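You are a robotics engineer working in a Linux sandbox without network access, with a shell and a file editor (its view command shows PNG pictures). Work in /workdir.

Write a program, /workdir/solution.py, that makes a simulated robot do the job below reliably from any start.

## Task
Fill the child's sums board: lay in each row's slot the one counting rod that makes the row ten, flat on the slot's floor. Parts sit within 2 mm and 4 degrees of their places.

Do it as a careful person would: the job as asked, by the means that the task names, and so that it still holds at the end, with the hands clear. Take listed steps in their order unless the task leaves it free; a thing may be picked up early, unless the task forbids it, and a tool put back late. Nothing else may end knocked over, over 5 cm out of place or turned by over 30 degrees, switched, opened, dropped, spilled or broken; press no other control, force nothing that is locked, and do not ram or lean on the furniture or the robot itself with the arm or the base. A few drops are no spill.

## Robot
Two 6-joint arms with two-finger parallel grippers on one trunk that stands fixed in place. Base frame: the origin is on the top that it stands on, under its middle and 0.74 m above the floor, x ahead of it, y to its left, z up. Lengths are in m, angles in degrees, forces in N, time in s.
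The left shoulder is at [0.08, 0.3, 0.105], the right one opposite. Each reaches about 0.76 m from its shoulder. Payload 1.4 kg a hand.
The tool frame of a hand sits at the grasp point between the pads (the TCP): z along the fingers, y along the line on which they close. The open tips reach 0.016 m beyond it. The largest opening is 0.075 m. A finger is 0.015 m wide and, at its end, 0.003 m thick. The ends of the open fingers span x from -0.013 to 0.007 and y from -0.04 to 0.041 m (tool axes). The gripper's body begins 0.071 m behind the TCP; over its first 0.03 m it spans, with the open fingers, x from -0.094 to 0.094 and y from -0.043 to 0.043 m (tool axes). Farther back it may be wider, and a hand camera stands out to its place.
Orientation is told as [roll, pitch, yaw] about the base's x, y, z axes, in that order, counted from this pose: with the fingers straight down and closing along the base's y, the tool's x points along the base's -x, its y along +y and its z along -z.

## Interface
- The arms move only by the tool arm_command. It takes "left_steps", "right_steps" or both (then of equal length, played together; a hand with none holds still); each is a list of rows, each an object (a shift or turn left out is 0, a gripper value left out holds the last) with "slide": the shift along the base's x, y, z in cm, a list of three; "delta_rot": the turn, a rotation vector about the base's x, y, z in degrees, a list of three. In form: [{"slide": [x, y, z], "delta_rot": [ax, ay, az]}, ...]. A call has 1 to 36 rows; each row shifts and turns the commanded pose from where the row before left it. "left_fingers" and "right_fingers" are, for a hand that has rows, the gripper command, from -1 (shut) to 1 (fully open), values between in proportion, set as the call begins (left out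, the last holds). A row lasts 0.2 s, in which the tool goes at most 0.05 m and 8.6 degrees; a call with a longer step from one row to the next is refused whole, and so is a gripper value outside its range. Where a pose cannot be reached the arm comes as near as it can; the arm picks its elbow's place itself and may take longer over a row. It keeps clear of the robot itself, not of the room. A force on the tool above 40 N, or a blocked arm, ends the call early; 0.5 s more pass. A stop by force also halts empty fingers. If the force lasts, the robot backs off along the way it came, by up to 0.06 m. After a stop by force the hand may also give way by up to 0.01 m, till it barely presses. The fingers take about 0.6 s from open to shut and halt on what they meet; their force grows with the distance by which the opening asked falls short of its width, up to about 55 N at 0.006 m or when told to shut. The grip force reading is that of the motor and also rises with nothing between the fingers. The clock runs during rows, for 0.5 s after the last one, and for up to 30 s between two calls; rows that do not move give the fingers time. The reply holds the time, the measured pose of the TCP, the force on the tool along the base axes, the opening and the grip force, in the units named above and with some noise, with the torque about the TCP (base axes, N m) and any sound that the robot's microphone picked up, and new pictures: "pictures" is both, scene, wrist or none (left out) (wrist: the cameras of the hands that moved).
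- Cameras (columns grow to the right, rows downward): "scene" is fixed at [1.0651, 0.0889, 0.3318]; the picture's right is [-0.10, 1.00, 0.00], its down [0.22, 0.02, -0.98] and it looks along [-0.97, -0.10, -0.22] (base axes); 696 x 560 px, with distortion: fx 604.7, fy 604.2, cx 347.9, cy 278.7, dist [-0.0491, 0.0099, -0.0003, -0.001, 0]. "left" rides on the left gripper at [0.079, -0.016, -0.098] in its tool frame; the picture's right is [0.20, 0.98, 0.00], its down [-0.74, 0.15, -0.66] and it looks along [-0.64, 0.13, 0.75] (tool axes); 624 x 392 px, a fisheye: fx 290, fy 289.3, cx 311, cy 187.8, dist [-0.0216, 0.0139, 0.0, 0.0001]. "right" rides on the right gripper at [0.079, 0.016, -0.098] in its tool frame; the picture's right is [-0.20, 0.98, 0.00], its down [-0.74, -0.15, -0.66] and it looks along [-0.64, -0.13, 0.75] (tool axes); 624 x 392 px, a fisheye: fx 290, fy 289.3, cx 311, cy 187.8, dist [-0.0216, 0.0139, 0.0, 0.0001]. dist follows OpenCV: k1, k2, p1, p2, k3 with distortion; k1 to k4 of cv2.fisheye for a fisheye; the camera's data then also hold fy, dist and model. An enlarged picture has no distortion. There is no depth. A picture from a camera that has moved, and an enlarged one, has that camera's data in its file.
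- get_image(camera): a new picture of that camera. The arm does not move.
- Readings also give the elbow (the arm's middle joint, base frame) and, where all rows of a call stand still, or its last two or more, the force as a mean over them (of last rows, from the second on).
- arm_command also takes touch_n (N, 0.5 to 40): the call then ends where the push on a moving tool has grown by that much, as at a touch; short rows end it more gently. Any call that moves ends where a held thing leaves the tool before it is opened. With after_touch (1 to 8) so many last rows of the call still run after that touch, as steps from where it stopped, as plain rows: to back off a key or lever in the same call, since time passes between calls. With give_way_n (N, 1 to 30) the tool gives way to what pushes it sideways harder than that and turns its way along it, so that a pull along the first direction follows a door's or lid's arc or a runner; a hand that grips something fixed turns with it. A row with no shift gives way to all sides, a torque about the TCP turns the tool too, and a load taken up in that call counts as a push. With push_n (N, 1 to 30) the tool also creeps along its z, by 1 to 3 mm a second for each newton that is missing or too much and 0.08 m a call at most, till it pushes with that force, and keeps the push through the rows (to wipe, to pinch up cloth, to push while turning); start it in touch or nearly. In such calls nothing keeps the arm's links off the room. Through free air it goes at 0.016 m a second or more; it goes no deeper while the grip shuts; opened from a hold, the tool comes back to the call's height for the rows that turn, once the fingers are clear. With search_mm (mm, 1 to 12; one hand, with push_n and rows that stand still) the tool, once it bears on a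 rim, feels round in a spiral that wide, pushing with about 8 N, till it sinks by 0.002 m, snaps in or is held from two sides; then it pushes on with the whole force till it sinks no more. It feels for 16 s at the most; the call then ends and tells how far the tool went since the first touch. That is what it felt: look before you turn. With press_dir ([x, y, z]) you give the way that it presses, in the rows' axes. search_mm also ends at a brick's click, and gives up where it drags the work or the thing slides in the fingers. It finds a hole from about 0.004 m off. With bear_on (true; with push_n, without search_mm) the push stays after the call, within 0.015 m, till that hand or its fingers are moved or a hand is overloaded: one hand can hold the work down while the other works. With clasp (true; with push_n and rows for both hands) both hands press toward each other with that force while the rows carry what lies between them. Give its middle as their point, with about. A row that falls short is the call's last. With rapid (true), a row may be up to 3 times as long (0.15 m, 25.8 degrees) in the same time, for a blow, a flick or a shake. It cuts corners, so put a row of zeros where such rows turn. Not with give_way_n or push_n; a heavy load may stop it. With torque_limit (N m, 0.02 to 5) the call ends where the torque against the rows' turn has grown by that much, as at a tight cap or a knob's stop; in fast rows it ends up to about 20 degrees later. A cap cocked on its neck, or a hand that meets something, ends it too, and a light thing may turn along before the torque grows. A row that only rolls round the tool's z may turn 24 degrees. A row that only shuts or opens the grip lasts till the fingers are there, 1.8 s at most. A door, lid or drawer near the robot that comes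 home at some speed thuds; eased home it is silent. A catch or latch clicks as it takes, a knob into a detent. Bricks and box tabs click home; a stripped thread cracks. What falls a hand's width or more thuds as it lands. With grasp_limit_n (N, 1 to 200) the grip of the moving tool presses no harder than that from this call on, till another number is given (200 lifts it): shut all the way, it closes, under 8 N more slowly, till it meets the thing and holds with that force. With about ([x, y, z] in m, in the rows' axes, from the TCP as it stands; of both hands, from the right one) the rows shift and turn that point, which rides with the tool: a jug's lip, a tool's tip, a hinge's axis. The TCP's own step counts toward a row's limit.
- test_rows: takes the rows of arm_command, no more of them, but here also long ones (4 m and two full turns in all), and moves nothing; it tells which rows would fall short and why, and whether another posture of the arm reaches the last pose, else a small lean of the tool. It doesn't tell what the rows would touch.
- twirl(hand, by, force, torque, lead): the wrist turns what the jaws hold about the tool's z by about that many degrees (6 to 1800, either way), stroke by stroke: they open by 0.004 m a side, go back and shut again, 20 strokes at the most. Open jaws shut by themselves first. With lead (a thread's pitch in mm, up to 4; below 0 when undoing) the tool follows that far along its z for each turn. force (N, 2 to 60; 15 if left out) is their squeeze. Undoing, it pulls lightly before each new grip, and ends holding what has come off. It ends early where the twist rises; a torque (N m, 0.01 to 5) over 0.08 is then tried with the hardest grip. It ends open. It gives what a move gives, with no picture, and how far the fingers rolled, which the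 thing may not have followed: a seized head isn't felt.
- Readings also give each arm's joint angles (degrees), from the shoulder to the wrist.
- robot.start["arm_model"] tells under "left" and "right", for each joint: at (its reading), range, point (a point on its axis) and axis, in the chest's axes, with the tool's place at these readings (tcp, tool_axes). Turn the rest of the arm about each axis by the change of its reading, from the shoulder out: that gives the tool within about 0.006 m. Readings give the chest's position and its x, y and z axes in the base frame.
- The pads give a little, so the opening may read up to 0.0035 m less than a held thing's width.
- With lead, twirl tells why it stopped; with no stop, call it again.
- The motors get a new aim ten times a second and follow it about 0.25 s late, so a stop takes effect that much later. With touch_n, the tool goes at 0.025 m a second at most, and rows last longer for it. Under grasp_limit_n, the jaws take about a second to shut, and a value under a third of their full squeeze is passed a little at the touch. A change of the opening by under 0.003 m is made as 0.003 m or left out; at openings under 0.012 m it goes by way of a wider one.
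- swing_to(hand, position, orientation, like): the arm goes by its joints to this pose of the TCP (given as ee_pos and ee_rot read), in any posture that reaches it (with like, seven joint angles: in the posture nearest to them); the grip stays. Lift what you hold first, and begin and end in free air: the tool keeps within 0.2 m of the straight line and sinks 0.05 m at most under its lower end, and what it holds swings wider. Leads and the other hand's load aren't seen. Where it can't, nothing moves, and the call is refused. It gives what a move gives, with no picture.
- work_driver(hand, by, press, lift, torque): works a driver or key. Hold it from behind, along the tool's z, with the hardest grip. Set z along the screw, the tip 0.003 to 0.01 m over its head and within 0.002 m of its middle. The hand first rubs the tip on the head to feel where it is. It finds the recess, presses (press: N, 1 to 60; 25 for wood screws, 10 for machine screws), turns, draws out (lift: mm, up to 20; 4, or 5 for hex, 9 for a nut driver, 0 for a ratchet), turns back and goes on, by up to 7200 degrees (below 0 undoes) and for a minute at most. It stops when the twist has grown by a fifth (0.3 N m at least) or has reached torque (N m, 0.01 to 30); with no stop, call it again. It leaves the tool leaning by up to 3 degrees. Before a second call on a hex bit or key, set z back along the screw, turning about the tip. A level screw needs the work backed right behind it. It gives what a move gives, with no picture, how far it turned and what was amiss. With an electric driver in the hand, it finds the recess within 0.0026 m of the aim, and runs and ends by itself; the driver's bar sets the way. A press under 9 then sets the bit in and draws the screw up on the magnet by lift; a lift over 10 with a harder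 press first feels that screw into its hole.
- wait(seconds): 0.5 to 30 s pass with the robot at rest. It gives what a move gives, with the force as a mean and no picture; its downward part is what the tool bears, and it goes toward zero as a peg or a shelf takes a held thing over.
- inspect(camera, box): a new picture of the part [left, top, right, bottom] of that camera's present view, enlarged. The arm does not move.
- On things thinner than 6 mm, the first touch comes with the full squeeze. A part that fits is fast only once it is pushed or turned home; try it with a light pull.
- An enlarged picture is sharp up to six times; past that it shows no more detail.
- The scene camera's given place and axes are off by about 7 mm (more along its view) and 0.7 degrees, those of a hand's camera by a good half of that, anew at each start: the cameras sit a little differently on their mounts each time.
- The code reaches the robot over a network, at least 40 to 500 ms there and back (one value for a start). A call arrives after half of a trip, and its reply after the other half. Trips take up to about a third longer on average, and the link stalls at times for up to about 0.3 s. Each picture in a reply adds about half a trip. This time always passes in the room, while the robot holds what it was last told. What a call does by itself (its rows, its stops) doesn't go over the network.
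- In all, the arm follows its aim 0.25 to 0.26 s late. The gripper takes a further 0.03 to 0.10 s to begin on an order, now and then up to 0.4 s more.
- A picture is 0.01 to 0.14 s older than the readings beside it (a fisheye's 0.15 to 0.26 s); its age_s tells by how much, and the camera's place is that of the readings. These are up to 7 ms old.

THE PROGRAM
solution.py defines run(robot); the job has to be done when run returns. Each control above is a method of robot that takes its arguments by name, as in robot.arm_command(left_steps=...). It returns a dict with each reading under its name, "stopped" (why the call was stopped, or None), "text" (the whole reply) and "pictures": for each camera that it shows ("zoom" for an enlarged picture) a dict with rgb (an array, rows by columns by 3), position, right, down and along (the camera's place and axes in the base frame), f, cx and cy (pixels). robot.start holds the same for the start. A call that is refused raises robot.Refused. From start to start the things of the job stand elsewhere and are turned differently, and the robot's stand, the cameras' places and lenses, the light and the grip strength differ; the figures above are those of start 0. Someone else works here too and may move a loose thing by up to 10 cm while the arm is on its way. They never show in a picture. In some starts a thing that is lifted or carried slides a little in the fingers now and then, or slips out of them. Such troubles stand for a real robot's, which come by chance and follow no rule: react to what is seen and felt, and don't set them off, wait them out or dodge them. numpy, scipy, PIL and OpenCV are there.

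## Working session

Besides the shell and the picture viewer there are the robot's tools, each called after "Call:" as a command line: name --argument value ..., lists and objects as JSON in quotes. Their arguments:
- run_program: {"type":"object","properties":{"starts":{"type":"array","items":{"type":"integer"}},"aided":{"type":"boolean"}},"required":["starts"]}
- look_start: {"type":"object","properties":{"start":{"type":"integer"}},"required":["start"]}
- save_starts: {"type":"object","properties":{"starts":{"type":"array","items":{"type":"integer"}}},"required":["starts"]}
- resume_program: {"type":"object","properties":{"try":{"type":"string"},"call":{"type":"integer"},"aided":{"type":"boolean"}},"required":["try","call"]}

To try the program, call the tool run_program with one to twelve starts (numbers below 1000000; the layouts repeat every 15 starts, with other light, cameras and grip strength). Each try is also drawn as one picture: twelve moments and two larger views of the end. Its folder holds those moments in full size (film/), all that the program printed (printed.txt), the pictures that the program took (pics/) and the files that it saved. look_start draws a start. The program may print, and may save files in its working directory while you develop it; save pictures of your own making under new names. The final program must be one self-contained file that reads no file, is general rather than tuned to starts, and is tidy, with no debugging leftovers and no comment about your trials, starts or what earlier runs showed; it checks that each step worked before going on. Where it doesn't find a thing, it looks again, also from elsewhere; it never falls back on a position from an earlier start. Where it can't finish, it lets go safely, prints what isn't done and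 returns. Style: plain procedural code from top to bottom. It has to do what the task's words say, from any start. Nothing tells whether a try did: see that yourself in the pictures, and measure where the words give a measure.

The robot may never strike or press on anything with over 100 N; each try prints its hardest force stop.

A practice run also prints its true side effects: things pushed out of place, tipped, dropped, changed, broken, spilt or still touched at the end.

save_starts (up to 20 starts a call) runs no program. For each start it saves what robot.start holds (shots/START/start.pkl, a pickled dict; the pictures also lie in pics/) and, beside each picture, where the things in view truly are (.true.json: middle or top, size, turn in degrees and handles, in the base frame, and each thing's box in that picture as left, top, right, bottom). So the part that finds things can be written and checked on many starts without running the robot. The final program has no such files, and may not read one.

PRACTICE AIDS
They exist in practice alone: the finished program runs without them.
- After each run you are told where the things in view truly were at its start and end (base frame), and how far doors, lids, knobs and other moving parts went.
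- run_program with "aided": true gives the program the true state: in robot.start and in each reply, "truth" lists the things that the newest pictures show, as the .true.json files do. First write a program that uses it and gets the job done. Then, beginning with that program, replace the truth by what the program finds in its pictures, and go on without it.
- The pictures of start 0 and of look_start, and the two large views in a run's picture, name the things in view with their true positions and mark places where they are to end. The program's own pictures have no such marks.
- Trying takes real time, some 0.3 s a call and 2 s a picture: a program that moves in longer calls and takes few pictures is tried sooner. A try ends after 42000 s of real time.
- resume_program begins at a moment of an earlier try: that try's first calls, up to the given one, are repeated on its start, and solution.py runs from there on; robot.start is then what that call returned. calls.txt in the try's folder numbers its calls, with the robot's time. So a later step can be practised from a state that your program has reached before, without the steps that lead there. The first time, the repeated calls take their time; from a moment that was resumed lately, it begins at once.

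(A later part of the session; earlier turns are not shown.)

```bash
cd /workdir && cat src/c3_rods.py src/e_find.py
```

```text
# ---------------------------------------------------------------- seeing the rods

def rod_half(size):
    return np.array([size, 1, 1]) * UNIT / 2


def tint_gap(rgb, tint):
    """How far colours lie from a tint. Shade makes a colour paler, so that counts for less."""
    away = chroma(rgb) - tint
    length = np.linalg.norm(tint)
    paler = np.clip(-(away @ tint) / length, 0, 0.3 * length)
    return np.linalg.norm(away + 0.7 * paler[..., None] * tint / length, axis=-1)


def tint_map(rgb):
    """For each colour the size of the rod that it suits best; over ten for wood and squares."""
    tints = np.array(list(TINTS.values()) + OTHER_TINTS)
    return np.argmin([tint_gap(rgb, tint) for tint in tints], axis=0) + 1


def rod_edges(size, rod, view):
    """Points on the edges that a rod shows. Their last figure is 1 on those that stand out most:
    its outline, or the rim of its top if it is white. On the outline, a face that shows only a few
    pixels wide counts as one edge along its middle."""
    half, axes, edges = rod_half(size) - 0.0001, np.eye(3), []
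    eye = apply(inverse(rod), view.camera[:3, 3])

    def width(face):
        sight = eye - np.clip(eye, -half, half) * (1 - np.abs(face)) - face * half
        return sight @ face * UNIT * view.lens["f"] / (np.linalg.norm(sight) + UNIT / 2) ** 2

    for along, i, j in product(range(3), (-1, 1), (-1, 1)):
        other, face = sorted((i * axes[(along + 1) % 3], j * axes[(along + 2) % 3]), key=width)
        corner, plain = (face + other) * half, width(other) < 4
        if size == WHITE:
            plain = max(face @ rod[2, :3], other @ rod[2, :3]) > 0.7
        elif 0 < width(other) < 4:
            corner = corner - face * UNIT / 2
        if width(face) >= 4:
            spacing = 0.0025 if along == 0 and size > 2 else 0.0012
            ends = corner - half * axes[along], corner + half * axes[along]
            edges += [np.r_[point, plain] for point in edge_points(*ends, -other, spacing, 0.002)]
    return np.array(edges)


def in_sight(view, places, boxes):
    pixels = project(view.lens, apply(inverse(view.camera), places))
    return is_clear(view, pixels) & ~hidden_by(boxes, view.camera[:3, 3], places)


def find_numeral(view, size, rod, within):
    """How far along a rod its numeral shows from the middle; None unless it is within so much of it."""
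    step, reach = 0.0005, within + 0.016
    eye = apply(inverse(rod), view.camera[:3, 3])
    if eye[2] < 0.25 * np.linalg.norm(eye):
        return None
    rgb, seen = top_view(view, rod @ pose(shift=(0, 0, UNIT / 2)), (reach, 0.005), step)
    ink = -np.log(rgb.max(-1) + 8) if size in DARK_NUMERALS else np.log(rgb.min(-1) + 8)
    ink = ndimage.gaussian_filter(ink, 1)
    strokes = (ink - ndimage.grey_opening(ink, size=9)).mean(0)
    on_rod = (seen & (tint_gap(rgb, np.array(TINTS[size])) < 0.35)).mean(0) > 0.2
    on_rod = ndimage.binary_erosion(ndimage.binary_closing(on_rod, np.ones(25)), np.ones(7))
    strokes = np.maximum(strokes - np.median(strokes), 0) * on_rod
    total = ndimage.gaussian_filter1d(strokes, 7)
    places = np.arange(len(total)) * step - reach
    away = np.abs(places - places[total.argmax()])
    if total.max() < max(0.033, 2 * (total * (away > 0.014)).max()) or not on_rod[away < 0.005].all():
        return None
    place = np.average(places, weights=strokes * (away < 0.008))
    return place if abs(place) < within else None


def fit_rod(view, size, guess, spread, boxes=(), spans=(0.004, 0.0025, 0.0012)):
    """Fit a rod to its edges and its numeral. Returns its pose, the share of the visible edge points
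    that agree, how many of its ends and middle were seen, and a score; or None where the picture
    denies it."""
    tint, offset = np.array(TINTS[size]), find_numeral(view, size, guess, 0.01 if spread[3] < 0.01 else 0.005 + size * UNIT / 4)
    rod = guess = guess @ pose(shift=(offset or 0, 0, 0))
    numeral = np.array([(0, y, UNIT / 2, 0, 1, 0, 1, 0, 0, 1) for y in np.linspace(-0.004, 0.004, 8)])
    numeral = numeral[:0] if offset is None else numeral

    def contrast(outside, inside):
        gap = tint_gap(inside, tint)
        step = np.log((inside.sum(-1) + 18) / (outside.sum(-1) + 18))
        step = np.maximum(step, -0.5 * step).clip(0, 0.6)
        return (edges[:, 9:10] * (tint_gap(outside, tint) - gap) + step) * np.exp(-(gap / 0.35) ** 4)

    for span in spans:
        edges = rod_edges(size, rod, view)
        edges = edges[in_sight(view, apply(rod, edges[:, :3]), boxes) & ((edges[:, 9] > 0) | (span < 0.002))]
        if len(edges) < 14:
            return None
        edges = np.r_[numeral, edges]
        pixels, normals, score, visible = find_edges(view, rod, edges, span, contrast)
        middle = np.arange(len(edges)) < len(numeral)
        pixels[middle] = project(view.lens, apply(inverse(view.camera) @ guess, numeral[:, :3]))
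        score[middle], visible[middle] = 0.5, True
        good = visible & (score > 0.09)
        if (good & ~middle).sum() < 14:
            return None
        rod, miss, _ = fit_pose(view, rod, edges[good, :3], pixels[good], normals[good], guess, spread,
                                max(1.0, 600 * span))
    good[good] = np.abs(miss) < np.select([middle, np.abs(edges[:, 3]) < 0.5], [3.5, 2.0], 1.3)[good]
    weight = visible * np.where(edges[:, 9] > 0, 1.0, 0.4)
    across = (np.abs(edges[:, 3]) < 0.5) & (np.abs(edges[:, 3:6] @ rod[2, :3]) < 0.7)
    ends = [across & visible & (side * edges[:, 0] > 0) for side in (-1, 1)]
    found = [good[end].sum() >= 0.5 * min(end.sum(), 12) for end in ends if end.sum() >= 5]
    share, marked = weight[good].sum() / weight.sum(), good[middle].any()
    if share < 0.55 or not (marked or (found and all(found))):
        return None
    score = share ** 3 * weight[good].sum() * (1 + marked) * 1.5 ** sum(found)
    return Record(pose=rod, share=share, marks=sum(found) + marked, whole=all(found), score=score)


def has_colour(view, size, fit, boxes):
    """Whether enough of a fitted rod's top shows its colour. Shade and sheen may spoil most of it,
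    so less is asked where the edges leave no doubt."""
    up = np.argmax(np.abs(fit.pose[2, :3]))
    points = np.array(list(product(np.linspace(-0.9, 0.9, 3 * size + 3), (-0.65, 0.65), (-0.65, 0.65))))
    points[:, up] = np.sign(fit.pose[2, up])
    places = apply(fit.pose, points * rod_half(size))
    pixels = project(view.lens, apply(inverse(view.camera), places[in_sight(view, places, boxes)]))
    needed = 0.2 if fit.share > 0.8 and fit.marks >= 2 and size != WHITE else 0.5
    return len(pixels) > 3 and np.mean(tint_map(sample(view.rgb, pixels[None])) == size) >= needed


def rod_guesses(view, size, floor, standing):
    """Rough poses of the rod, lying or standing on a level floor, from the patches of its colour.

    Seen on the planes of its top and of its foot, a rod's outline overlaps in its footprint.
    """
    step, reach, around, mask = 0.002, 0.33, view.camera[:2, 3], True
    length, tall = (UNIT, size * UNIT) if standing else (size * UNIT, UNIT)
    for height in (tall,) if size == WHITE else (tall, 0.002):
        rgb, seen = top_view(view, flat_pose(*around, 0, floor + height), (reach, reach), step)
        mask = mask & seen & (tint_gap(rgb, np.array(TINTS[size])) < (0.12 if size > 8 else 0.3))
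        mask[mask] = tint_map(rgb[mask]) == size
    if size == WHITE:
        whiteness = ndimage.gaussian_filter(np.log(rgb[..., 1] + 6) / 0.3 + warmth(rgb) / 0.06, 0.8)
        grey = table = mask
        for _ in range(3):
            level = cv2.blur(whiteness * table, (35, 35)) / (cv2.blur(table.astype(np.float32), (35, 35)) + 1e-3)
            mask, table = grey & (whiteness > level + 1.0), grey & (np.abs(whiteness - level + 0.4) < 1.2)
    mask = ndimage.binary_opening(ndimage.binary_closing(mask, np.ones((6, 6))), iterations=2)
    labels, count = ndimage.label(mask)
    guesses = []
    for label in np.argsort(-np.bincount(labels.ravel())[1:])[:6] + 1:
        cells = np.argwhere(labels == label)[:, ::-1].astype(np.float32)
        middle, sides, angle = cv2.minAreaRect(cells)
        long, short = (max(sides) + 1) * step, (min(sides) + 1) * step
        if not (0.3 * length < long < length + 0.03 and 0.008 < short < 0.036):
            continue
        guess = flat_pose(*(np.array(middle) * step - reach + around), angle + 90 * (sides[1] > sides[0]), floor + tall / 2)
        spare = abs(length - long) / 2
        guesses += [guess @ pose(shift=(x, 0, 0)) for x in ((0,) if spare < 0.003 else (0, -spare, spare))]
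        guesses += [guess @ pose((0, 0, turn)) for turn in (30, 60) if length == UNIT]
    return [guess @ pose((0, -90 * standing, 0)) for guess in guesses]


def symmetries(size):
    """The turns that leave a rod's shape as it is."""
    return [pose(m.round()) for m in Rotation.create_group("O").as_matrix() if size == 1 or abs(m[0, 0]) > 0.5]


def turned_like(rod, like, size):
    """Of the poses in which a rod looks the same, the one that is turned most like another."""
    return min((rod @ turn for turn in symmetries(size)), key=lambda m: angle_between(like, m))


def top_up(rod, size):
    """The same rod, with the z axis on its uppermost long face."""
    return turned_like(rod, flat_pose(0, 0, heading(rod[:3, 0])), size)


def height_under(size, rod):
    """How high a rod's lowest corner is above the table."""
    return rod[2, 3] - np.abs(rod[2, :3]) @ rod_half(size)


def slot_pose(board, size):
    """Where the rod of this size belongs."""
    return board @ pose(shift=(SLOT_END - size * UNIT / 2, (5.5 - size) * ROW_PITCH, SLOT_FLOOR + UNIT / 2))


def known_rods(job, board):
    """The poses of the rods that lie loose or in their slots."""
    return {**job.rods, **{size: slot_pose(board, size) for size in job.done}}


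def known_boxes(job, but=None, board=None):
    """The board and the rods, each as a pose and half sizes."""
    board = job.board if board is None else board
    rods = [(rod, rod_half(size)) for size, rod in known_rods(job, board).items() if size != but]
    return [(board, np.r_[BOARD_HALF, BOARD_TOP])] + rods


def rod_axis(size):
    return np.outer(np.linspace(-1, 1, size), ((size - 1) * UNIT / 2, 0, 0))


def gap_beside(boxes, size, rod):
    """How far a rod's axis stays from these boxes, as seen from above."""
    return min(box_distance(box, half, apply(rod, rod_axis(size)) * (1, 1, 0) + (0, 0, box[2, 3])).min()
               for box, half in boxes)


def ground(job, size, points):
    """The height of what lies under these points: the table, the board, a slot's floor or another rod."""
    x, y, _ = apply(inverse(job.board), points).T
    row = np.clip(np.round(5.5 - y / ROW_PITCH), 1, 10)
    slot = (np.abs(y - (5.5 - row) * ROW_PITCH) < UNIT / 2) & (x < SLOT_END) & (x > SLOT_END - row * UNIT)
    heights = [np.where(slot, SLOT_FLOOR, BOARD_TOP) * (np.abs(x) < BOARD_HALF[0]) * (np.abs(y) < BOARD_HALF[1])]
    for rod, half in known_boxes(job, size)[1:]:
        enter, leave = crossing(rod, half, points * (1, 1, 0), points * (1, 1, 0) + (0, 0, 1))
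        heights.append(leave * (enter < leave))
    return np.max(heights, axis=0)


def rested(job, size, place, yaw, roll):
    """The pose in which a rod that is turned like this lies lowest over a place."""
    skin = np.array(list(product(np.linspace(-1, 1, 4 * size + 1), (-1, 0, 1), (-1, 0, 1)))) * (rod_half(size) - 0.0025)
    points = apply(flat_pose(*place[:2], yaw) @ pose((roll, 0, 0)), skin)
    slopes = np.linspace(-0.8, 0.8, 161)
    heights = (ground(job, size, points) - points[:, 2] - np.outer(slopes, skin[:, 0])).max(1) + 0.0025
    pitch = -np.degrees(np.arctan(slopes[heights.argmin()]))
    return flat_pose(*place[:2], yaw, heights.min()) @ pose((0, pitch, 0)) @ pose((roll, 0, 0))


def resting_poses(job, view, size, rod):
    """One picture tells a rod's distance and tilt only roughly. These are the poses along the same
    line of sight in which it would rest on something, flat or on an edge."""
    eye, middle = view.camera[:3, 3], rod[:3, 3]
    heights = np.arange(0.007, 0.046, 0.002)
    places = eye + np.outer((heights - eye[2]) / (middle[2] - eye[2]), middle - eye)
    for axis, roll in product(range(1 + (size == 1)), (0, 45, -22, 22)):
        poses = [rested(job, size, place, heading(rod[:3, axis]), roll) for place in places]
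        misses = np.abs([m[2, 3] for m in poses] - heights)
        yield from (poses[i] for i in np.flatnonzero((misses == ndimage.minimum_filter(misses, 3)) & (misses < 0.003)))


def bring_to_rest(job, view, size, fit):
    """Give a fit the resting pose that suits the picture best, rather flat and rather as it was before."""
    options, before, boxes = [Record(pose=fit.pose, score=0)], job.rods.get(size), known_boxes(job, size)
    for rod in resting_poses(job, view, size, fit.pose):
        option = fit_rod(view, size, rod, [3, 1.5, 5, 0.01, 0.002, 0.001], boxes) or Record(pose=rod, score=1)
        as_before = before is not None and not far_apart(before, turned_like(option.pose, before, size))
        option.score *= (1 + 0.6 * as_before) * (1 + 0.5 * (abs(rod[2, 1]) < 0.1))
        options.append(option)
    fit.pose = top_up(best_of(options).pose, size)
    return fit


def is_propped(boxes, size, rod):
    """Whether a rod at this pose would touch the board or another rod, and sink into nothing."""
    axis = apply(rod, rod_axis(size))
    solid = [(boxes[0][0], np.r_[BOARD_HALF, SLOT_FLOOR])] + boxes[1:]
    touching, sinking = (min(box_distance(box, half, axis).min() for box, half in some) for some in (boxes, solid))
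    return touching < UNIT and min(sinking, axis[:, 2].min()) > 0.004


def see_loose_rod(job, view, size, may_lean=True):
    """The best fit of a rod within this picture, or None. It lies flat on the table, unless it has
    fallen: then it may also stand on its end, or rest on the board or on another rod."""
    boxes, expected = known_boxes(job, size), [job.rods[size]] if size in job.rods else []

    def guesses_on(floor, standing=False):
        places = [(guess, apply(inverse(job.board), guess[:3, 3])) for guess in rod_guesses(view, size, floor, standing)]
        return [guess for guess, (x, y, _) in places if abs(x) < WORK_HALF_WIDTH + 0.08 and WORK_FRONT < y < WORK_BACK + 0.03
                and (floor == 0 or gap_beside(boxes, size, guess) < UNIT)]

    low = guesses_on(0)
    flat = low + [flat_pose(*rod[:2, 3], heading(rod[:3, 0]), UNIT / 2) for rod in expected]
    fits = [fit_rod(view, size, guess, [0.7, 1, 15, 0.02, 0.02, 0.004], boxes)
            for guess in flat if gap_beside(boxes, size, guess) > 0]
    if may_lean and 1 < size < 5:
        upright = expected + [guess for floor in (0, 0.013, 0.026) for guess in guesses_on(floor, True)]
        fits += [fit_rod(view, size, guess, [15, 1, 1, 0.004, 0.02, 0.02], boxes) for guess in upright if abs(guess[2, 0]) > 0.9]
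    best = best_of(fit for fit in fits if fit and has_colour(view, size, fit, boxes))
    if not may_lean or (best and best.share > 0.85 and best.marks >= 2):
        return best
    tilt, spans = min(20, 60 / size), (0.005, 0.004, 0.0025, 0.0015, 0.0012)
    fits = [fit_rod(view, size, guess @ pose(turn), [15, tilt, 15, 0.02, 0.02, 0.008], boxes, spans)
            for guess in expected + low + guesses_on(0.013) + guesses_on(0.026) if gap_beside(boxes, size, guess) < UNIT
            for turn in ((0, 0, 0), (0, -tilt, 0), (0, tilt, 0), (-30, 0, 0), (30, 0, 0))]
    fits = [fit for fit in fits if fit and fit.share > 0.72 and (best is None or fit.score > 1.15 * best.score)
            and is_propped(boxes, size, fit.pose) and has_colour(view, size, fit, boxes)]
    return bring_to_rest(job, view, size, best_of(fits)) if fits else best


def is_seated(job, view, board, size):
    """Whether the picture shows the rod's top just where it is when the rod lies on its slot's floor.
    Each end of the top and each half of its sides must be found there, as far as they can be seen."""
    rod, (x, y, z) = slot_pose(board, size), rod_half(size)
    lines = [((side * x, -y, z), (side * x, y, z), (-side, 0, 0)) for side in (-1, 1)]
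    lines += [((end * NUMERAL_HALF, side * y, z), (end * x, side * y, z), (0, -side, 0))
              for side, end in product((-1, 1), repeat=2)]

    def contrast(outside, inside):
        own = np.log(inside[:, -1:] + 12)
        return np.linalg.norm(np.log(outside + 12) - own, axis=-1).clip(0, 0.3) - np.linalg.norm(
            np.log(inside + 12) - own, axis=-1)

    shares = []
    for line in lines:
        edges = np.array(edge_points(*line, 0.0005 if size == 1 else 0.0012, 0.001))
        edges = edges[(size > 1) | (np.abs(edges[:, 1]) > NUMERAL_HALF)]
        places = apply(rod, edges[:, :3])
        pixels, normals, score, visible = find_edges(view, rod, edges, 0.0022, contrast)
        visible &= in_sight(view, places, known_boxes(job, size, board))
        local = apply(inverse(view.camera), places)
        miss = np.abs(((project(view.lens, local) - pixels) * normals).sum(1))
        agree = (score > 0.05) & (miss < 0.7 + 0.001 * view.lens["f"] / np.linalg.norm(local, axis=1))
        shares.append(agree[visible].mean() if visible.sum() >= 4 else np.nan)
    return bool(np.isnan(shares).sum() <= 2 and np.isfinite(shares[:2]).any() and np.nanmin(shares) >= 0.5)


# ---------------------------------------------------------------- looking round

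def view_from(arm, reply):
    """The hand camera's view after a move, which is fetched anew where the move brought none."""
    if arm.name not in reply["pictures"]:
        reply = arm.robot.get_image(camera=arm.name)
    if len(arm.finger_fits) < 5 and arm.opening > FULL_OPENING - 0.001:
        fit_fingers(arm, reply["pictures"][arm.name])
    return make_view(reply["pictures"][arm.name], arm)


def look_from(job, arm, q):
    park(job, but=arm)
    return view_from(arm, travel(job, arm, q, opening=FULL_OPENING, picture=True))


def find_board(job):
    """Look over the table with both hands and calibrate them on the board. Returns the views."""
    views, sightings = [], []
    for turns, stretch, least_score in (((0, 30, 60), 0, 500), ((45, 15, -15), 25, 250)):
        for arm, turn in product(job.arms, turns):
            views.append(look_from(job, arm, LOOK + (turn, stretch, -stretch, 0, 0, 0)))
            sightings.append((views[-1], see_board(job, views[-1], None, True)))
        sightings = sorted((s for s in sightings if s[1]), key=lambda s: -s[1].score)
        if sightings and sightings[0][1].score > least_score:
            forget_board(job, sightings[0][1].pose)
            for view, fit in sightings:
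                calibrate(job, view, fit)
            break
    for view in views:
        view.camera = true_tool(view.arm, view.q) @ true_mount(view.arm)
    return views


def sees(view, places):
    """Which places a view shows near enough to tell a rod."""
    local = apply(inverse(view.camera), places)
    pixels = project(view.lens, local)
    inside = [is_clear(view, pixels + step) for step in ((-15, -15), (15, -15), (0, 15))]
    return np.all(inside, axis=0) & (np.linalg.norm(local, axis=1) < 0.38)


def lookouts(job):
    """Postures for searching the table that keep the hand within the job's own part of it."""
    found = []
    for arm, turn, (stretch, roll) in product(job.arms, range(-75, 76, 15), ((0, 0), (25, 0), (0, -80), (0, 80))):
        q = LOOK + (turn, stretch, -stretch, 0, 0, roll)
        limit = max(0, outreach(job, true_tool(arm, LOOK)) + 0.005)
        on_the_way = [outreach(job, true_tool(arm, q * (1, 1, 1, 1, 1, share))) for share in (0.5, 1)]
        if max(on_the_way) < limit and robot_room(job, arm, q) > 0.01:
            found.append((arm, q))
    return found


def find_rods(job, sizes, views=(), near=None):
    """Search the table until these rods are found, first where nothing has been looked at yet.
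    A rod that has been lost `near` a pose may also lie on the board or on another rod."""
    cells = apply(job.board, list(product(np.arange(-0.42, 0.43, 0.03), np.arange(-0.18, 0.25, 0.03), [UNIT / 2])))
    middle, spread = (job.board, 0.4) if near is None else (near, 0.14)
    interest = np.exp(-(np.linalg.norm(cells - middle[:3, 3], axis=1) / spread) ** 2)
    options, ranks = lookouts(job), dict.fromkeys(sizes, (False, 0))

    def gain(option):
        arm, q = option
        view = Record(**{**vars(arm.open_view), "camera": true_tool(arm, q) @ arm.mount})
        return interest[sees(view, cells)].sum() / (1 + np.abs(q - arm.q).max() / 400)

    for _ in range(14):
        for view, size in product(views, sizes):
            fit = see_loose_rod(job, view, size, near is not None)
            if fit:
                was_empty = any(k == size and not far_apart(place, fit.pose, 180) for k, place in job.empty_places)
                rank = (fit.share > 0.65 and not was_empty, fit.score * (0.3 if was_empty else 1))
                if rank > ranks[size]:
                    job.rods[size], ranks[size] = fit.pose, rank
        if all(sure for sure, _ in ranks.values()) or not options:
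            return
        for view in views:
            interest[sees(view, cells)] *= 0.1
        arm, q = options.pop(int(np.argmax([gain(option) for option in options])))
        views = [look_from(job, arm, q)]
        board_in(job, views[0], False)


def side_looks(job, size):
    """Arms and postures that show a slot from across the rows, the handiest first."""
    found = []
    for arm, yaw in product(job.arms, (90, 65, 115, -90, -65, -115)):
        tool = slot_pose(job.board, size) @ flat_pose(0, 0, yaw, 0.07) @ pose(FINGERS_DOWN)
        q = within_reach(arm, tool)
        if q is not None and robot_room(job, arm, q) > 0.015:
            lean = angle_between(tool, true_tool(arm, q))
            found.append((lean + abs(wrap(yaw - 90, 180)) / 3 + np.abs(q - arm.q).max() / 20, len(found), arm, q))
    return [(arm, q) for _, _, arm, q in sorted(found)]


def inspect_slots(job, sizes):
    """Look at these rods from across the rows, where a raised end shows best. Those that are not
    seen on their slots' floors count as loose again. Returns those that no picture showed."""
    unsure, judged = set(sizes), set()
    for attempt, size in product(range(3), NAMES):
        for arm, q in side_looks(job, size)[attempt:attempt + 1] if size in unsure else ():
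            view = look_from(job, arm, q)
            board = board_in(job, view, True)
            for other in sorted(unsure) if board is not None else ():
                _, across, up = apply(inverse(slot_pose(board, other)), view.camera[:3, 3])
                if 0.3 < abs(across) / up < 1.5:
                    judged.add(other)
                    if is_seated(job, view, board, other):
                        unsure.remove(other)
    for size in unsure & judged:
        job.done.remove(size)
        job.rods[size] = slot_pose(job.board, size)
    return unsure - judged
```

```bash
cd /workdir && cat src/d1_room.py src/d2_plan.py
```

```text
# ---------------------------------------------------------------- keeping clear

def robot_room(job, arm, q, balls=HAND_BALLS):
    """The least gap between balls that ride on the tool and the robot's pole, bases and upper arms."""
    tool, _, joints = chain(arm, q)
    points = np.r_[apply(tool, balls[:, :3]), apply(true_tool(arm, q), balls[:, :3])]
    gaps = [segment_distance((0, 0, 0), (0, 0, 0.041), points) - 0.049, np.hypot(points[:, 0], points[:, 1]) - 0.019]
    for other in job.arms:
        shoulder, elbow = (joints if other is arm else other.parked_joints)[1:3]
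        gaps += [box_distance(flat_pose(*other.base, 0), BASE_HALF, points),
                 np.linalg.norm(points - shoulder, axis=1) - 0.046, segment_distance(shoulder, elbow, points) - 0.033]
    return (np.min(gaps, axis=0) - np.tile(balls[:, 3], 2)).min()


def outreach(job, tool, balls=HAND_BALLS):
    """How far the hand stands out sideways beyond the job's own part of the table."""
    return (np.abs(apply(inverse(job.board) @ tool, balls[:, :3])[:, 0]) + balls[:, 3]).max() - WORK_HALF_WIDTH


def wrist_room(job, arm, tool):
    """How far the wrist stays within the job's part of the table and from the robot's pole and bases,
    as seen from above, with the hand drawn back a little."""
    wrist = apply(tool, (-0.044, 0, -0.21))
    x, y, _ = apply(inverse(job.board), wrist)
    bases = [np.linalg.norm(wrist[:2] - other.base) - (0.13 if other is arm else 0.19) for other in job.arms]
    return min(WORK_HALF_WIDTH - abs(x), WORK_BACK - y, np.linalg.norm(wrist[:2]) - 0.1, *bases) - 0.04


def with_load(size, held):
    return np.r_[HAND_BALLS, np.c_[apply(held, rod_axis(size)), np.full(size, 0.011)]]


def gap_round(boxes, tool, balls):
    """The least gap between balls that ride on the tool and these boxes."""
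    return min((box_distance(box, half, apply(tool, balls[:, :3])) - balls[:, 3]).min() for box, half in boxes)


def free_room(job, arm, q, balls, boxes):
    """The least gap to anything on a way through the air."""
    tool = true_tool(arm, q)
    below = (apply(tool, balls[:, :3])[:, 2] - balls[:, 3]).min() - UNIT
    front = apply(inverse(job.board), tool[:3, 3])[1] - WORK_FRONT - 0.03 if len(balls) > len(HAND_BALLS) else np.inf
    return min(below, gap_round(boxes, tool, balls), robot_room(job, arm, q, balls), 0.05 - outreach(job, tool, balls), front)


def leaned(arm, tool, angle):
    """The pose tipped about the fingertips so that the wrist comes nearer to the arm's base."""
    tips = apply(tool, (0, 0, TIP_REACH))
    out = (tips[:2] - arm.base) / np.linalg.norm(tips[:2] - arm.base)
    return turned_about((angle * out[1], -angle * out[0], 0), tips) @ tool


def within_reach(arm, tool, most_lean=30, q=None, margin=5):
    """Joint angles for the pose, leaned by no more than it takes; or None."""
    for angle in range(0, most_lean + 1, 3):
        found = solve(arm, leaned(arm, tool, angle), q)
        if found is not None and joint_margin(arm, found) >= margin:
            return found
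        if found is not None and found[3] < arm.limits[3, 1] - margin:
            break
    return None


def detours(arm, start, end):
    """Lists of joint angles to pass through between two postures, the plainest first."""
    def lifted(q, height):
        return within_reach(arm, raised(true_tool(arm, q), height), q=q)

    middle = (start + end) / 2
    yield []
    for height in (0.03, 0.07, 0.11):
        yield [lifted(middle, height)]
        yield [lifted(start, height), lifted(end, height)]
    for open_posture in ((5, 110, 65), (25, 85, 70), (0, 100, 80), (45, 55, 75)):
        first, between, last = (np.r_[q[0], open_posture, 90, q[5]] for q in (start, middle, end))
        yield from ([between], [first], [last], [first, last])


def route(job, arm, start, end, balls=HAND_BALLS, but=None):
    """The joint angles to pass through for a clear way from start to end, and how much less room
    than wanted it leaves at its tightest."""
    boxes = known_boxes(job, but)
    wanted = min(0.018, *(free_room(job, arm, q, balls, boxes) for q in (start, end))) - 0.003
    found = []
    for detour in detours(arm, start, end):
        if any(q is None for q in detour):
            continue
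        stations = [start] + detour + [end]
        room = min(free_room(job, arm, q, balls, boxes) for a, b in zip(stations, stations[1:])
                   for q in np.linspace(a, b, 3 + int(np.abs(b - a).max() / 6))[1:])
        found.append((stations[1:], wanted - room))
        if room >= wanted:
            break
    return min(found, key=lambda option: option[1])


def can_do(arm, stations):
    """Ask the robot whether the arm gets through these joint angles in turn."""
    legs = list(zip([arm.q] + stations, stations))
    step = max(12, sum(np.abs(b - a).max() for a, b in legs) / (35 - len(legs)))
    path = [q for a, b in legs for q in np.linspace(a, b, 2 + int(np.abs(b - a).max() / step))[1:]]
    try:
        reply = arm.robot.test_rows(**{arm.name + "_steps": rows_along(arm, [chain(arm, q)[0] for q in path])})
    except arm.robot.Refused:
        return False
    return not falls_short(reply)


def travel(job, arm, q, balls=HAND_BALLS, opening=None, picture=False):
    """Go by a clear way to these joint angles."""
    return swing(arm, [q] if job.board is None else route(job, arm, arm.q, q, balls)[0], opening, picture)


def park(job, but=None):
    for arm in job.arms:
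        if arm is not but and np.abs(arm.q - PARK).max() > 3:
            travel(job, arm, PARK)


# ---------------------------------------------------------------- choosing a grip

def grip_pose(size, pitch, reach, roll=0):
    """The tool in a rod's frame, with the camera toward +x and the fingertips `reach` from that end."""
    tips = (size * UNIT / 2 - reach, 0, 0.0032 * np.abs(np.sin(2 * np.radians([pitch, roll]))).sum() - 0.001)
    return (pose((roll, 0, 0), tips) @ pose(FINGERS_DOWN) @ pose((0, pitch, 0))
            @ pose(shift=(0.002, 0, -TIP_REACH)))


def tipped_pose(board, size, way, shift, roll=1, pitch=1):
    """The rod over its slot, tipped by shares of the full angles so that one corner at the camera's
    end is lowest. `shift` places that corner as in INSERTION."""
    corner = rod_half(size) * (1, way.side, -1)
    place = (np.array(shift) / 1000 + (SLOT_PLAY, SLOT_PLAY, BOARD_TOP - SLOT_FLOOR)) * (1, way.side, 1)
    turn = (-way.side * roll * 15, pitch * (2 + 12 / size), 0)
    return slot_pose(board, size) @ pose((0, 0, way.turn)) @ pose(shift=place) @ turned_about(turn, corner)


def insertion_stations(board, size, way, held, effort=1.0):
    """For each station of INSERTION the tool's pose, the force and its point on the tool."""
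    axes = tipped_pose(board, size, way, (0, 0, 0), 0, 0)[:3, :3] * (1, way.side, 1) * effort
    return [(tipped_pose(board, size, way, shift, roll, pitch) @ inverse(held), axes @ force,
             apply(held, rod_half(size) * (along, 0, -1))) for shift, roll, pitch, force, along in INSERTION]


def finger_room(boxes, tool, opening):
    """The least gap between these boxes and the gripper with its opened fingers."""
    outline = [(x, side * (opening / 2 + y), z) for side in (-1, 1)
               for x, y, z in ((0.006, 0.003, 0.016), (-0.008, 0.003, 0.016), (0, 0, 0.016), (0.006, 0.0045, 0.006),
                               (-0.005, 0.0045, 0.006), (-0.015, 0.0045, 0.006), (-0.023, 0.006, -0.004),
                               (-0.094, 0.03, -0.056), (0.1, 0.012, -0.08))]
    return min(box_distance(box, half, apply(tool, outline)).min() for box, half in boxes)


def strain(job, arm, tool):
    """How awkward a pose is for an arm; infinite where it is out of reach."""
    q = within_reach(arm, tool, 0) if np.linalg.norm(tool[:2, 3] - arm.base) < 0.68 else None
    room = -1 if q is None else robot_room(job, arm, q)
    if room < -0.01:
        return np.inf
    return (max(0, 0.03 - room) * 200 + max(0, 0.008 - room) * 600 + max(0, 14 - joint_margin(arm, q)) * 0.3
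            + max(0, 55 - q[2]) * 0.1 + max(0, outreach(job, tool)) * 150)


def laying_ways(job, size):
    """The ways in which an arm can lay the rod in its slot, the best first. Laying nudges the board,
    so those are preferred that nudge it back to where it lay."""
    ways, drift = [], (job.board - job.home)[:3, 3]
    for arm, pitch, turn in product(job.arms, PITCHES, (0, 180)):
        grip = grip_pose(size, pitch, min(size * UNIT / 2, MAX_REACH))
        level = strain(job, arm, raised(slot_pose(job.board, size), 0.005) @ pose((0, 0, turn)) @ grip)
        for side in (-1, 1) if np.isfinite(level) else ():
            way = Record(arm=arm, pitch=pitch, turn=turn, side=side, grip=grip)
            tipped = tipped_pose(job.board, size, way, (0, 0, 15))
            way.cost = 0.7 * level + 0.5 * strain(job, arm, tipped @ grip) + 80 * drift @ tipped[:3, :3] @ (1, side, 0)
            ways.append(way)
    return sorted((way for way in ways if np.isfinite(way.cost)), key=lambda way: way.cost)


def is_blocked(job, size):
    """Whether another rod lies in or over this rod's slot."""
    slot = slot_pose(job.board, size)
    return any(gap_beside([(rod, rod_half(other))], size, slot) < 0.016 for other, rod in job.rods.items() if other != size)


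def shifting(job, size, grip):
    """This grip as a way to set the rod down elsewhere, with the `tipping` that it is given there.
    Held by its end, it is set on an edge from which it falls flat. While its numeral is sought, it
    is set on an edge from which it rolls over, so that a face comes up that has not yet been seen."""
    tilt, roll, cost = grip.pitch - np.clip(grip.pitch, -27, 27), 0, 0.3 * max(0, abs(grip.pitch) - 58)
    if size in job.blank_faces and -25 < grip.pitch <= 0:
        seen, side = min((sum(side * face @ grip.turn[:3, 1] > 0.5 for face in job.blank_faces[size]), side) for side in (-1, 1))
        roll, cost = 58 * side, 5 * min(seen, 2) - 15
    tipping = turned_about((roll, tilt, 0), rod_half(size) * (np.sign(tilt), -np.sign(roll), -1))
    return Record(**{**vars(grip), "way": None, "tipping": tipping, "cost": grip.cost + cost + 22})


def grip_choices(job, size, ways):
    """All ways to take a rod, the best first. Those with no `way` into the slot only serve to shift it."""
    boxes, length = known_boxes(job, size), size * UNIT
    middle = min(length / 2, MAX_REACH)
    reaches = [middle] + [r for r in (0.04, 0.025, 0.012, 0.09, length - 0.03, length - 0.012)
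                          if abs(r - middle) > 0.006 and 0.005 < r < length - 0.005]
    grips = list(product(PITCHES, reaches, ROLLS))
    grips += [(pitch, 0.012 if pitch < 0 else length - 0.012, roll) for pitch in STEEP_PITCHES for roll in ROLLS if size > 1]
    choices, ways = [], [] if size in job.blank_faces or is_blocked(job, size) else ways
    for arm, turn, (pitch, reach, roll) in product(job.arms, symmetries(size), grips):
        rod = job.rods[size] @ turn
        tool = rod @ grip_pose(size, pitch, reach, roll)
        lean = np.degrees(np.arccos(np.clip(-tool[2, 2], -1, 1)))
        plain = lean * 0.12 + abs(roll) * 0.08 + (roll / 8) ** 2 + abs(middle - reach) * 80
        if lean > MOST_LEAN or (choices and plain > min(choice.cost for choice in choices) + 8):
            continue
        cost = plain + strain(job, arm, tool)
        if not np.isfinite(cost):
            continue
        room = finger_room(boxes, tool, PICK_OPENING)
        opening = np.clip(PICK_OPENING + 2 * (room - 0.004), TIGHT_OPENING, PICK_OPENING)
        cost += max(0, 0.006 - room) * 1000 + max(0, 0.001 - finger_room(boxes, tool, opening)) * 6000
        angles = [angle_between(tool, failed.tool) for failed in job.failed_grips[size] if failed.arm is arm]
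        cost += sum(3 * (angle < 45) + 5 * (angle < 5) for angle in angles)
        grip = shifting(job, size, Record(arm=arm, turn=turn, pitch=pitch, reach=reach, roll=roll, opening=opening,
                                          tool=tool, taking=inverse(job.rods[size]) @ tool, cost=cost))
        choices.append(grip)
        for way in ways if 0.15 * length < reach < middle + 0.001 else ():
            if way.arm is arm and way.pitch == pitch:
                turned = abs(wrap(heading(rod[:3, 0]) - heading(job.board[:3, 0]) - way.turn)) > 45
                choices.append(Record(**{**vars(grip), "way": way, "cost": cost + way.cost + 10 * turned}))
    return sorted(choices, key=lambda choice: choice.cost)


def free_spots(job, size):
    """Places on the table where the rod would lie well clear of everything, the handiest first."""
    boxes = known_boxes(job, size) + [(flat_pose(*arm.base, 0), BASE_HALF + 0.02) for arm in job.arms]
    boxes.append((np.eye(4), np.full(3, 0.08)))
    spots = []
    for x, y, yaw in product(np.arange(-0.33, 0.34, 0.03), np.arange(-0.13, 0.24, 0.03), (0, 90, 45, 135)):
        spot = job.board @ flat_pose(x, y, yaw, UNIT / 2)
        ends = apply(flat_pose(x, y, yaw), rod_axis(size))
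        if np.abs(ends[:, 0]).max() < WORK_HALF_WIDTH - 0.03 and ends[:, 1].min() > WORK_FRONT + 0.05:
            gap = gap_beside(boxes, size, spot)
            nearest = min(np.linalg.norm(spot[:2, 3] - arm.base) for arm in job.arms)
            spots += [(abs(nearest - 0.3) - min(gap, 0.05) + 0.02 * (yaw != 0), len(spots), spot)] * int(gap > 0.028)
    return [spot for _, _, spot in sorted(spots)]


def choose_spot(job, size, choice, ways):
    """The pose at which to set down a rod that is held in this way, so that it can be taken anew for
    its slot; or None."""
    grip, boxes, found = grip_pose(size, choice.pitch, choice.reach), known_boxes(job, size), []
    for spot, turn in product(free_spots(job, size), (0, 180)):
        place = spot @ pose((0, 0, turn)) @ choice.tipping
        clear = gap_round(boxes, place @ grip, HAND_BALLS) > 0.008 and wrist_room(job, choice.arm, place @ grip) > 0
        cost = strain(job, choice.arm, place @ grip) if clear else np.inf
        if np.isfinite(cost):
            cost += min((way.cost - ways[0].cost + strain(job, way.arm, spot @ pose((0, 0, other)) @ way.grip)
                         for way, other in product(ways[:8], (0, 180))), default=0)
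            found.append((cost, len(found), place))
            if cost < 3 or len(found) > 60:
                break
    return min(found)[2] if found and np.isfinite(min(found)[0]) else None


def rehearsal(job, size, choice):
    """The joint angles of the whole move with this grip, or None where a part of it can't be done."""
    arm, grip = choice.arm, grip_pose(size, choice.pitch, choice.reach)
    choice.hover, down = within_reach(arm, raised(choice.tool, HOVER)), within_reach(arm, raised(choice.tool, -0.003), 0)
    if choice.way:
        over = within_reach(arm, tipped_pose(job.board, size, choice.way, (*AIM[:2], 30)) @ grip)
        stations = insertion_stations(job.board, size, choice.way, inverse(grip))
    else:
        over = within_reach(arm, raised(choice.spot @ grip, HOVER))
        stations = [(raised(choice.spot @ grip, -0.004), np.zeros(3), np.zeros(3))]
    laying = [within_reach(arm, target, 0, over, 3) for target, _, _ in stations]
    if any(q is None for q in [choice.hover, down, over] + laying):
        return None
    carrying, tight = route(job, arm, choice.hover, over, with_load(size, inverse(grip)), size)
    if tight > 0.01:
        return None
    return (route(job, arm, arm.q, choice.hover)[0] + [down, choice.hover] + carrying
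            + [q + winding(arm, q, force, point) for q, (_, force, point) in zip(laying, stations)])


def choose_grip(job, size):
    """The best grip whose moves the robot says it can make, with the other arm out of the way."""
    ways, spots = laying_ways(job, size), {}
    for choice in grip_choices(job, size, ways)[:150] if ways and size in job.rods else ():
        arm = choice.arm
        if choice.way is None:
            hold = (arm.name, choice.pitch, choice.reach, choice.tipping.tobytes())
            choice.spot = spots[hold] = spots[hold] if hold in spots else choose_spot(job, size, choice, ways)
        stations = rehearsal(job, size, choice) if choice.way or choice.spot is not None else None
        if stations:
            park(job, but=arm)
            if arm.opening > PICK_OPENING + 0.003:
                set_fingers(arm, PICK_OPENING)
            if can_do(arm, stations):
                return choice
    return None
```

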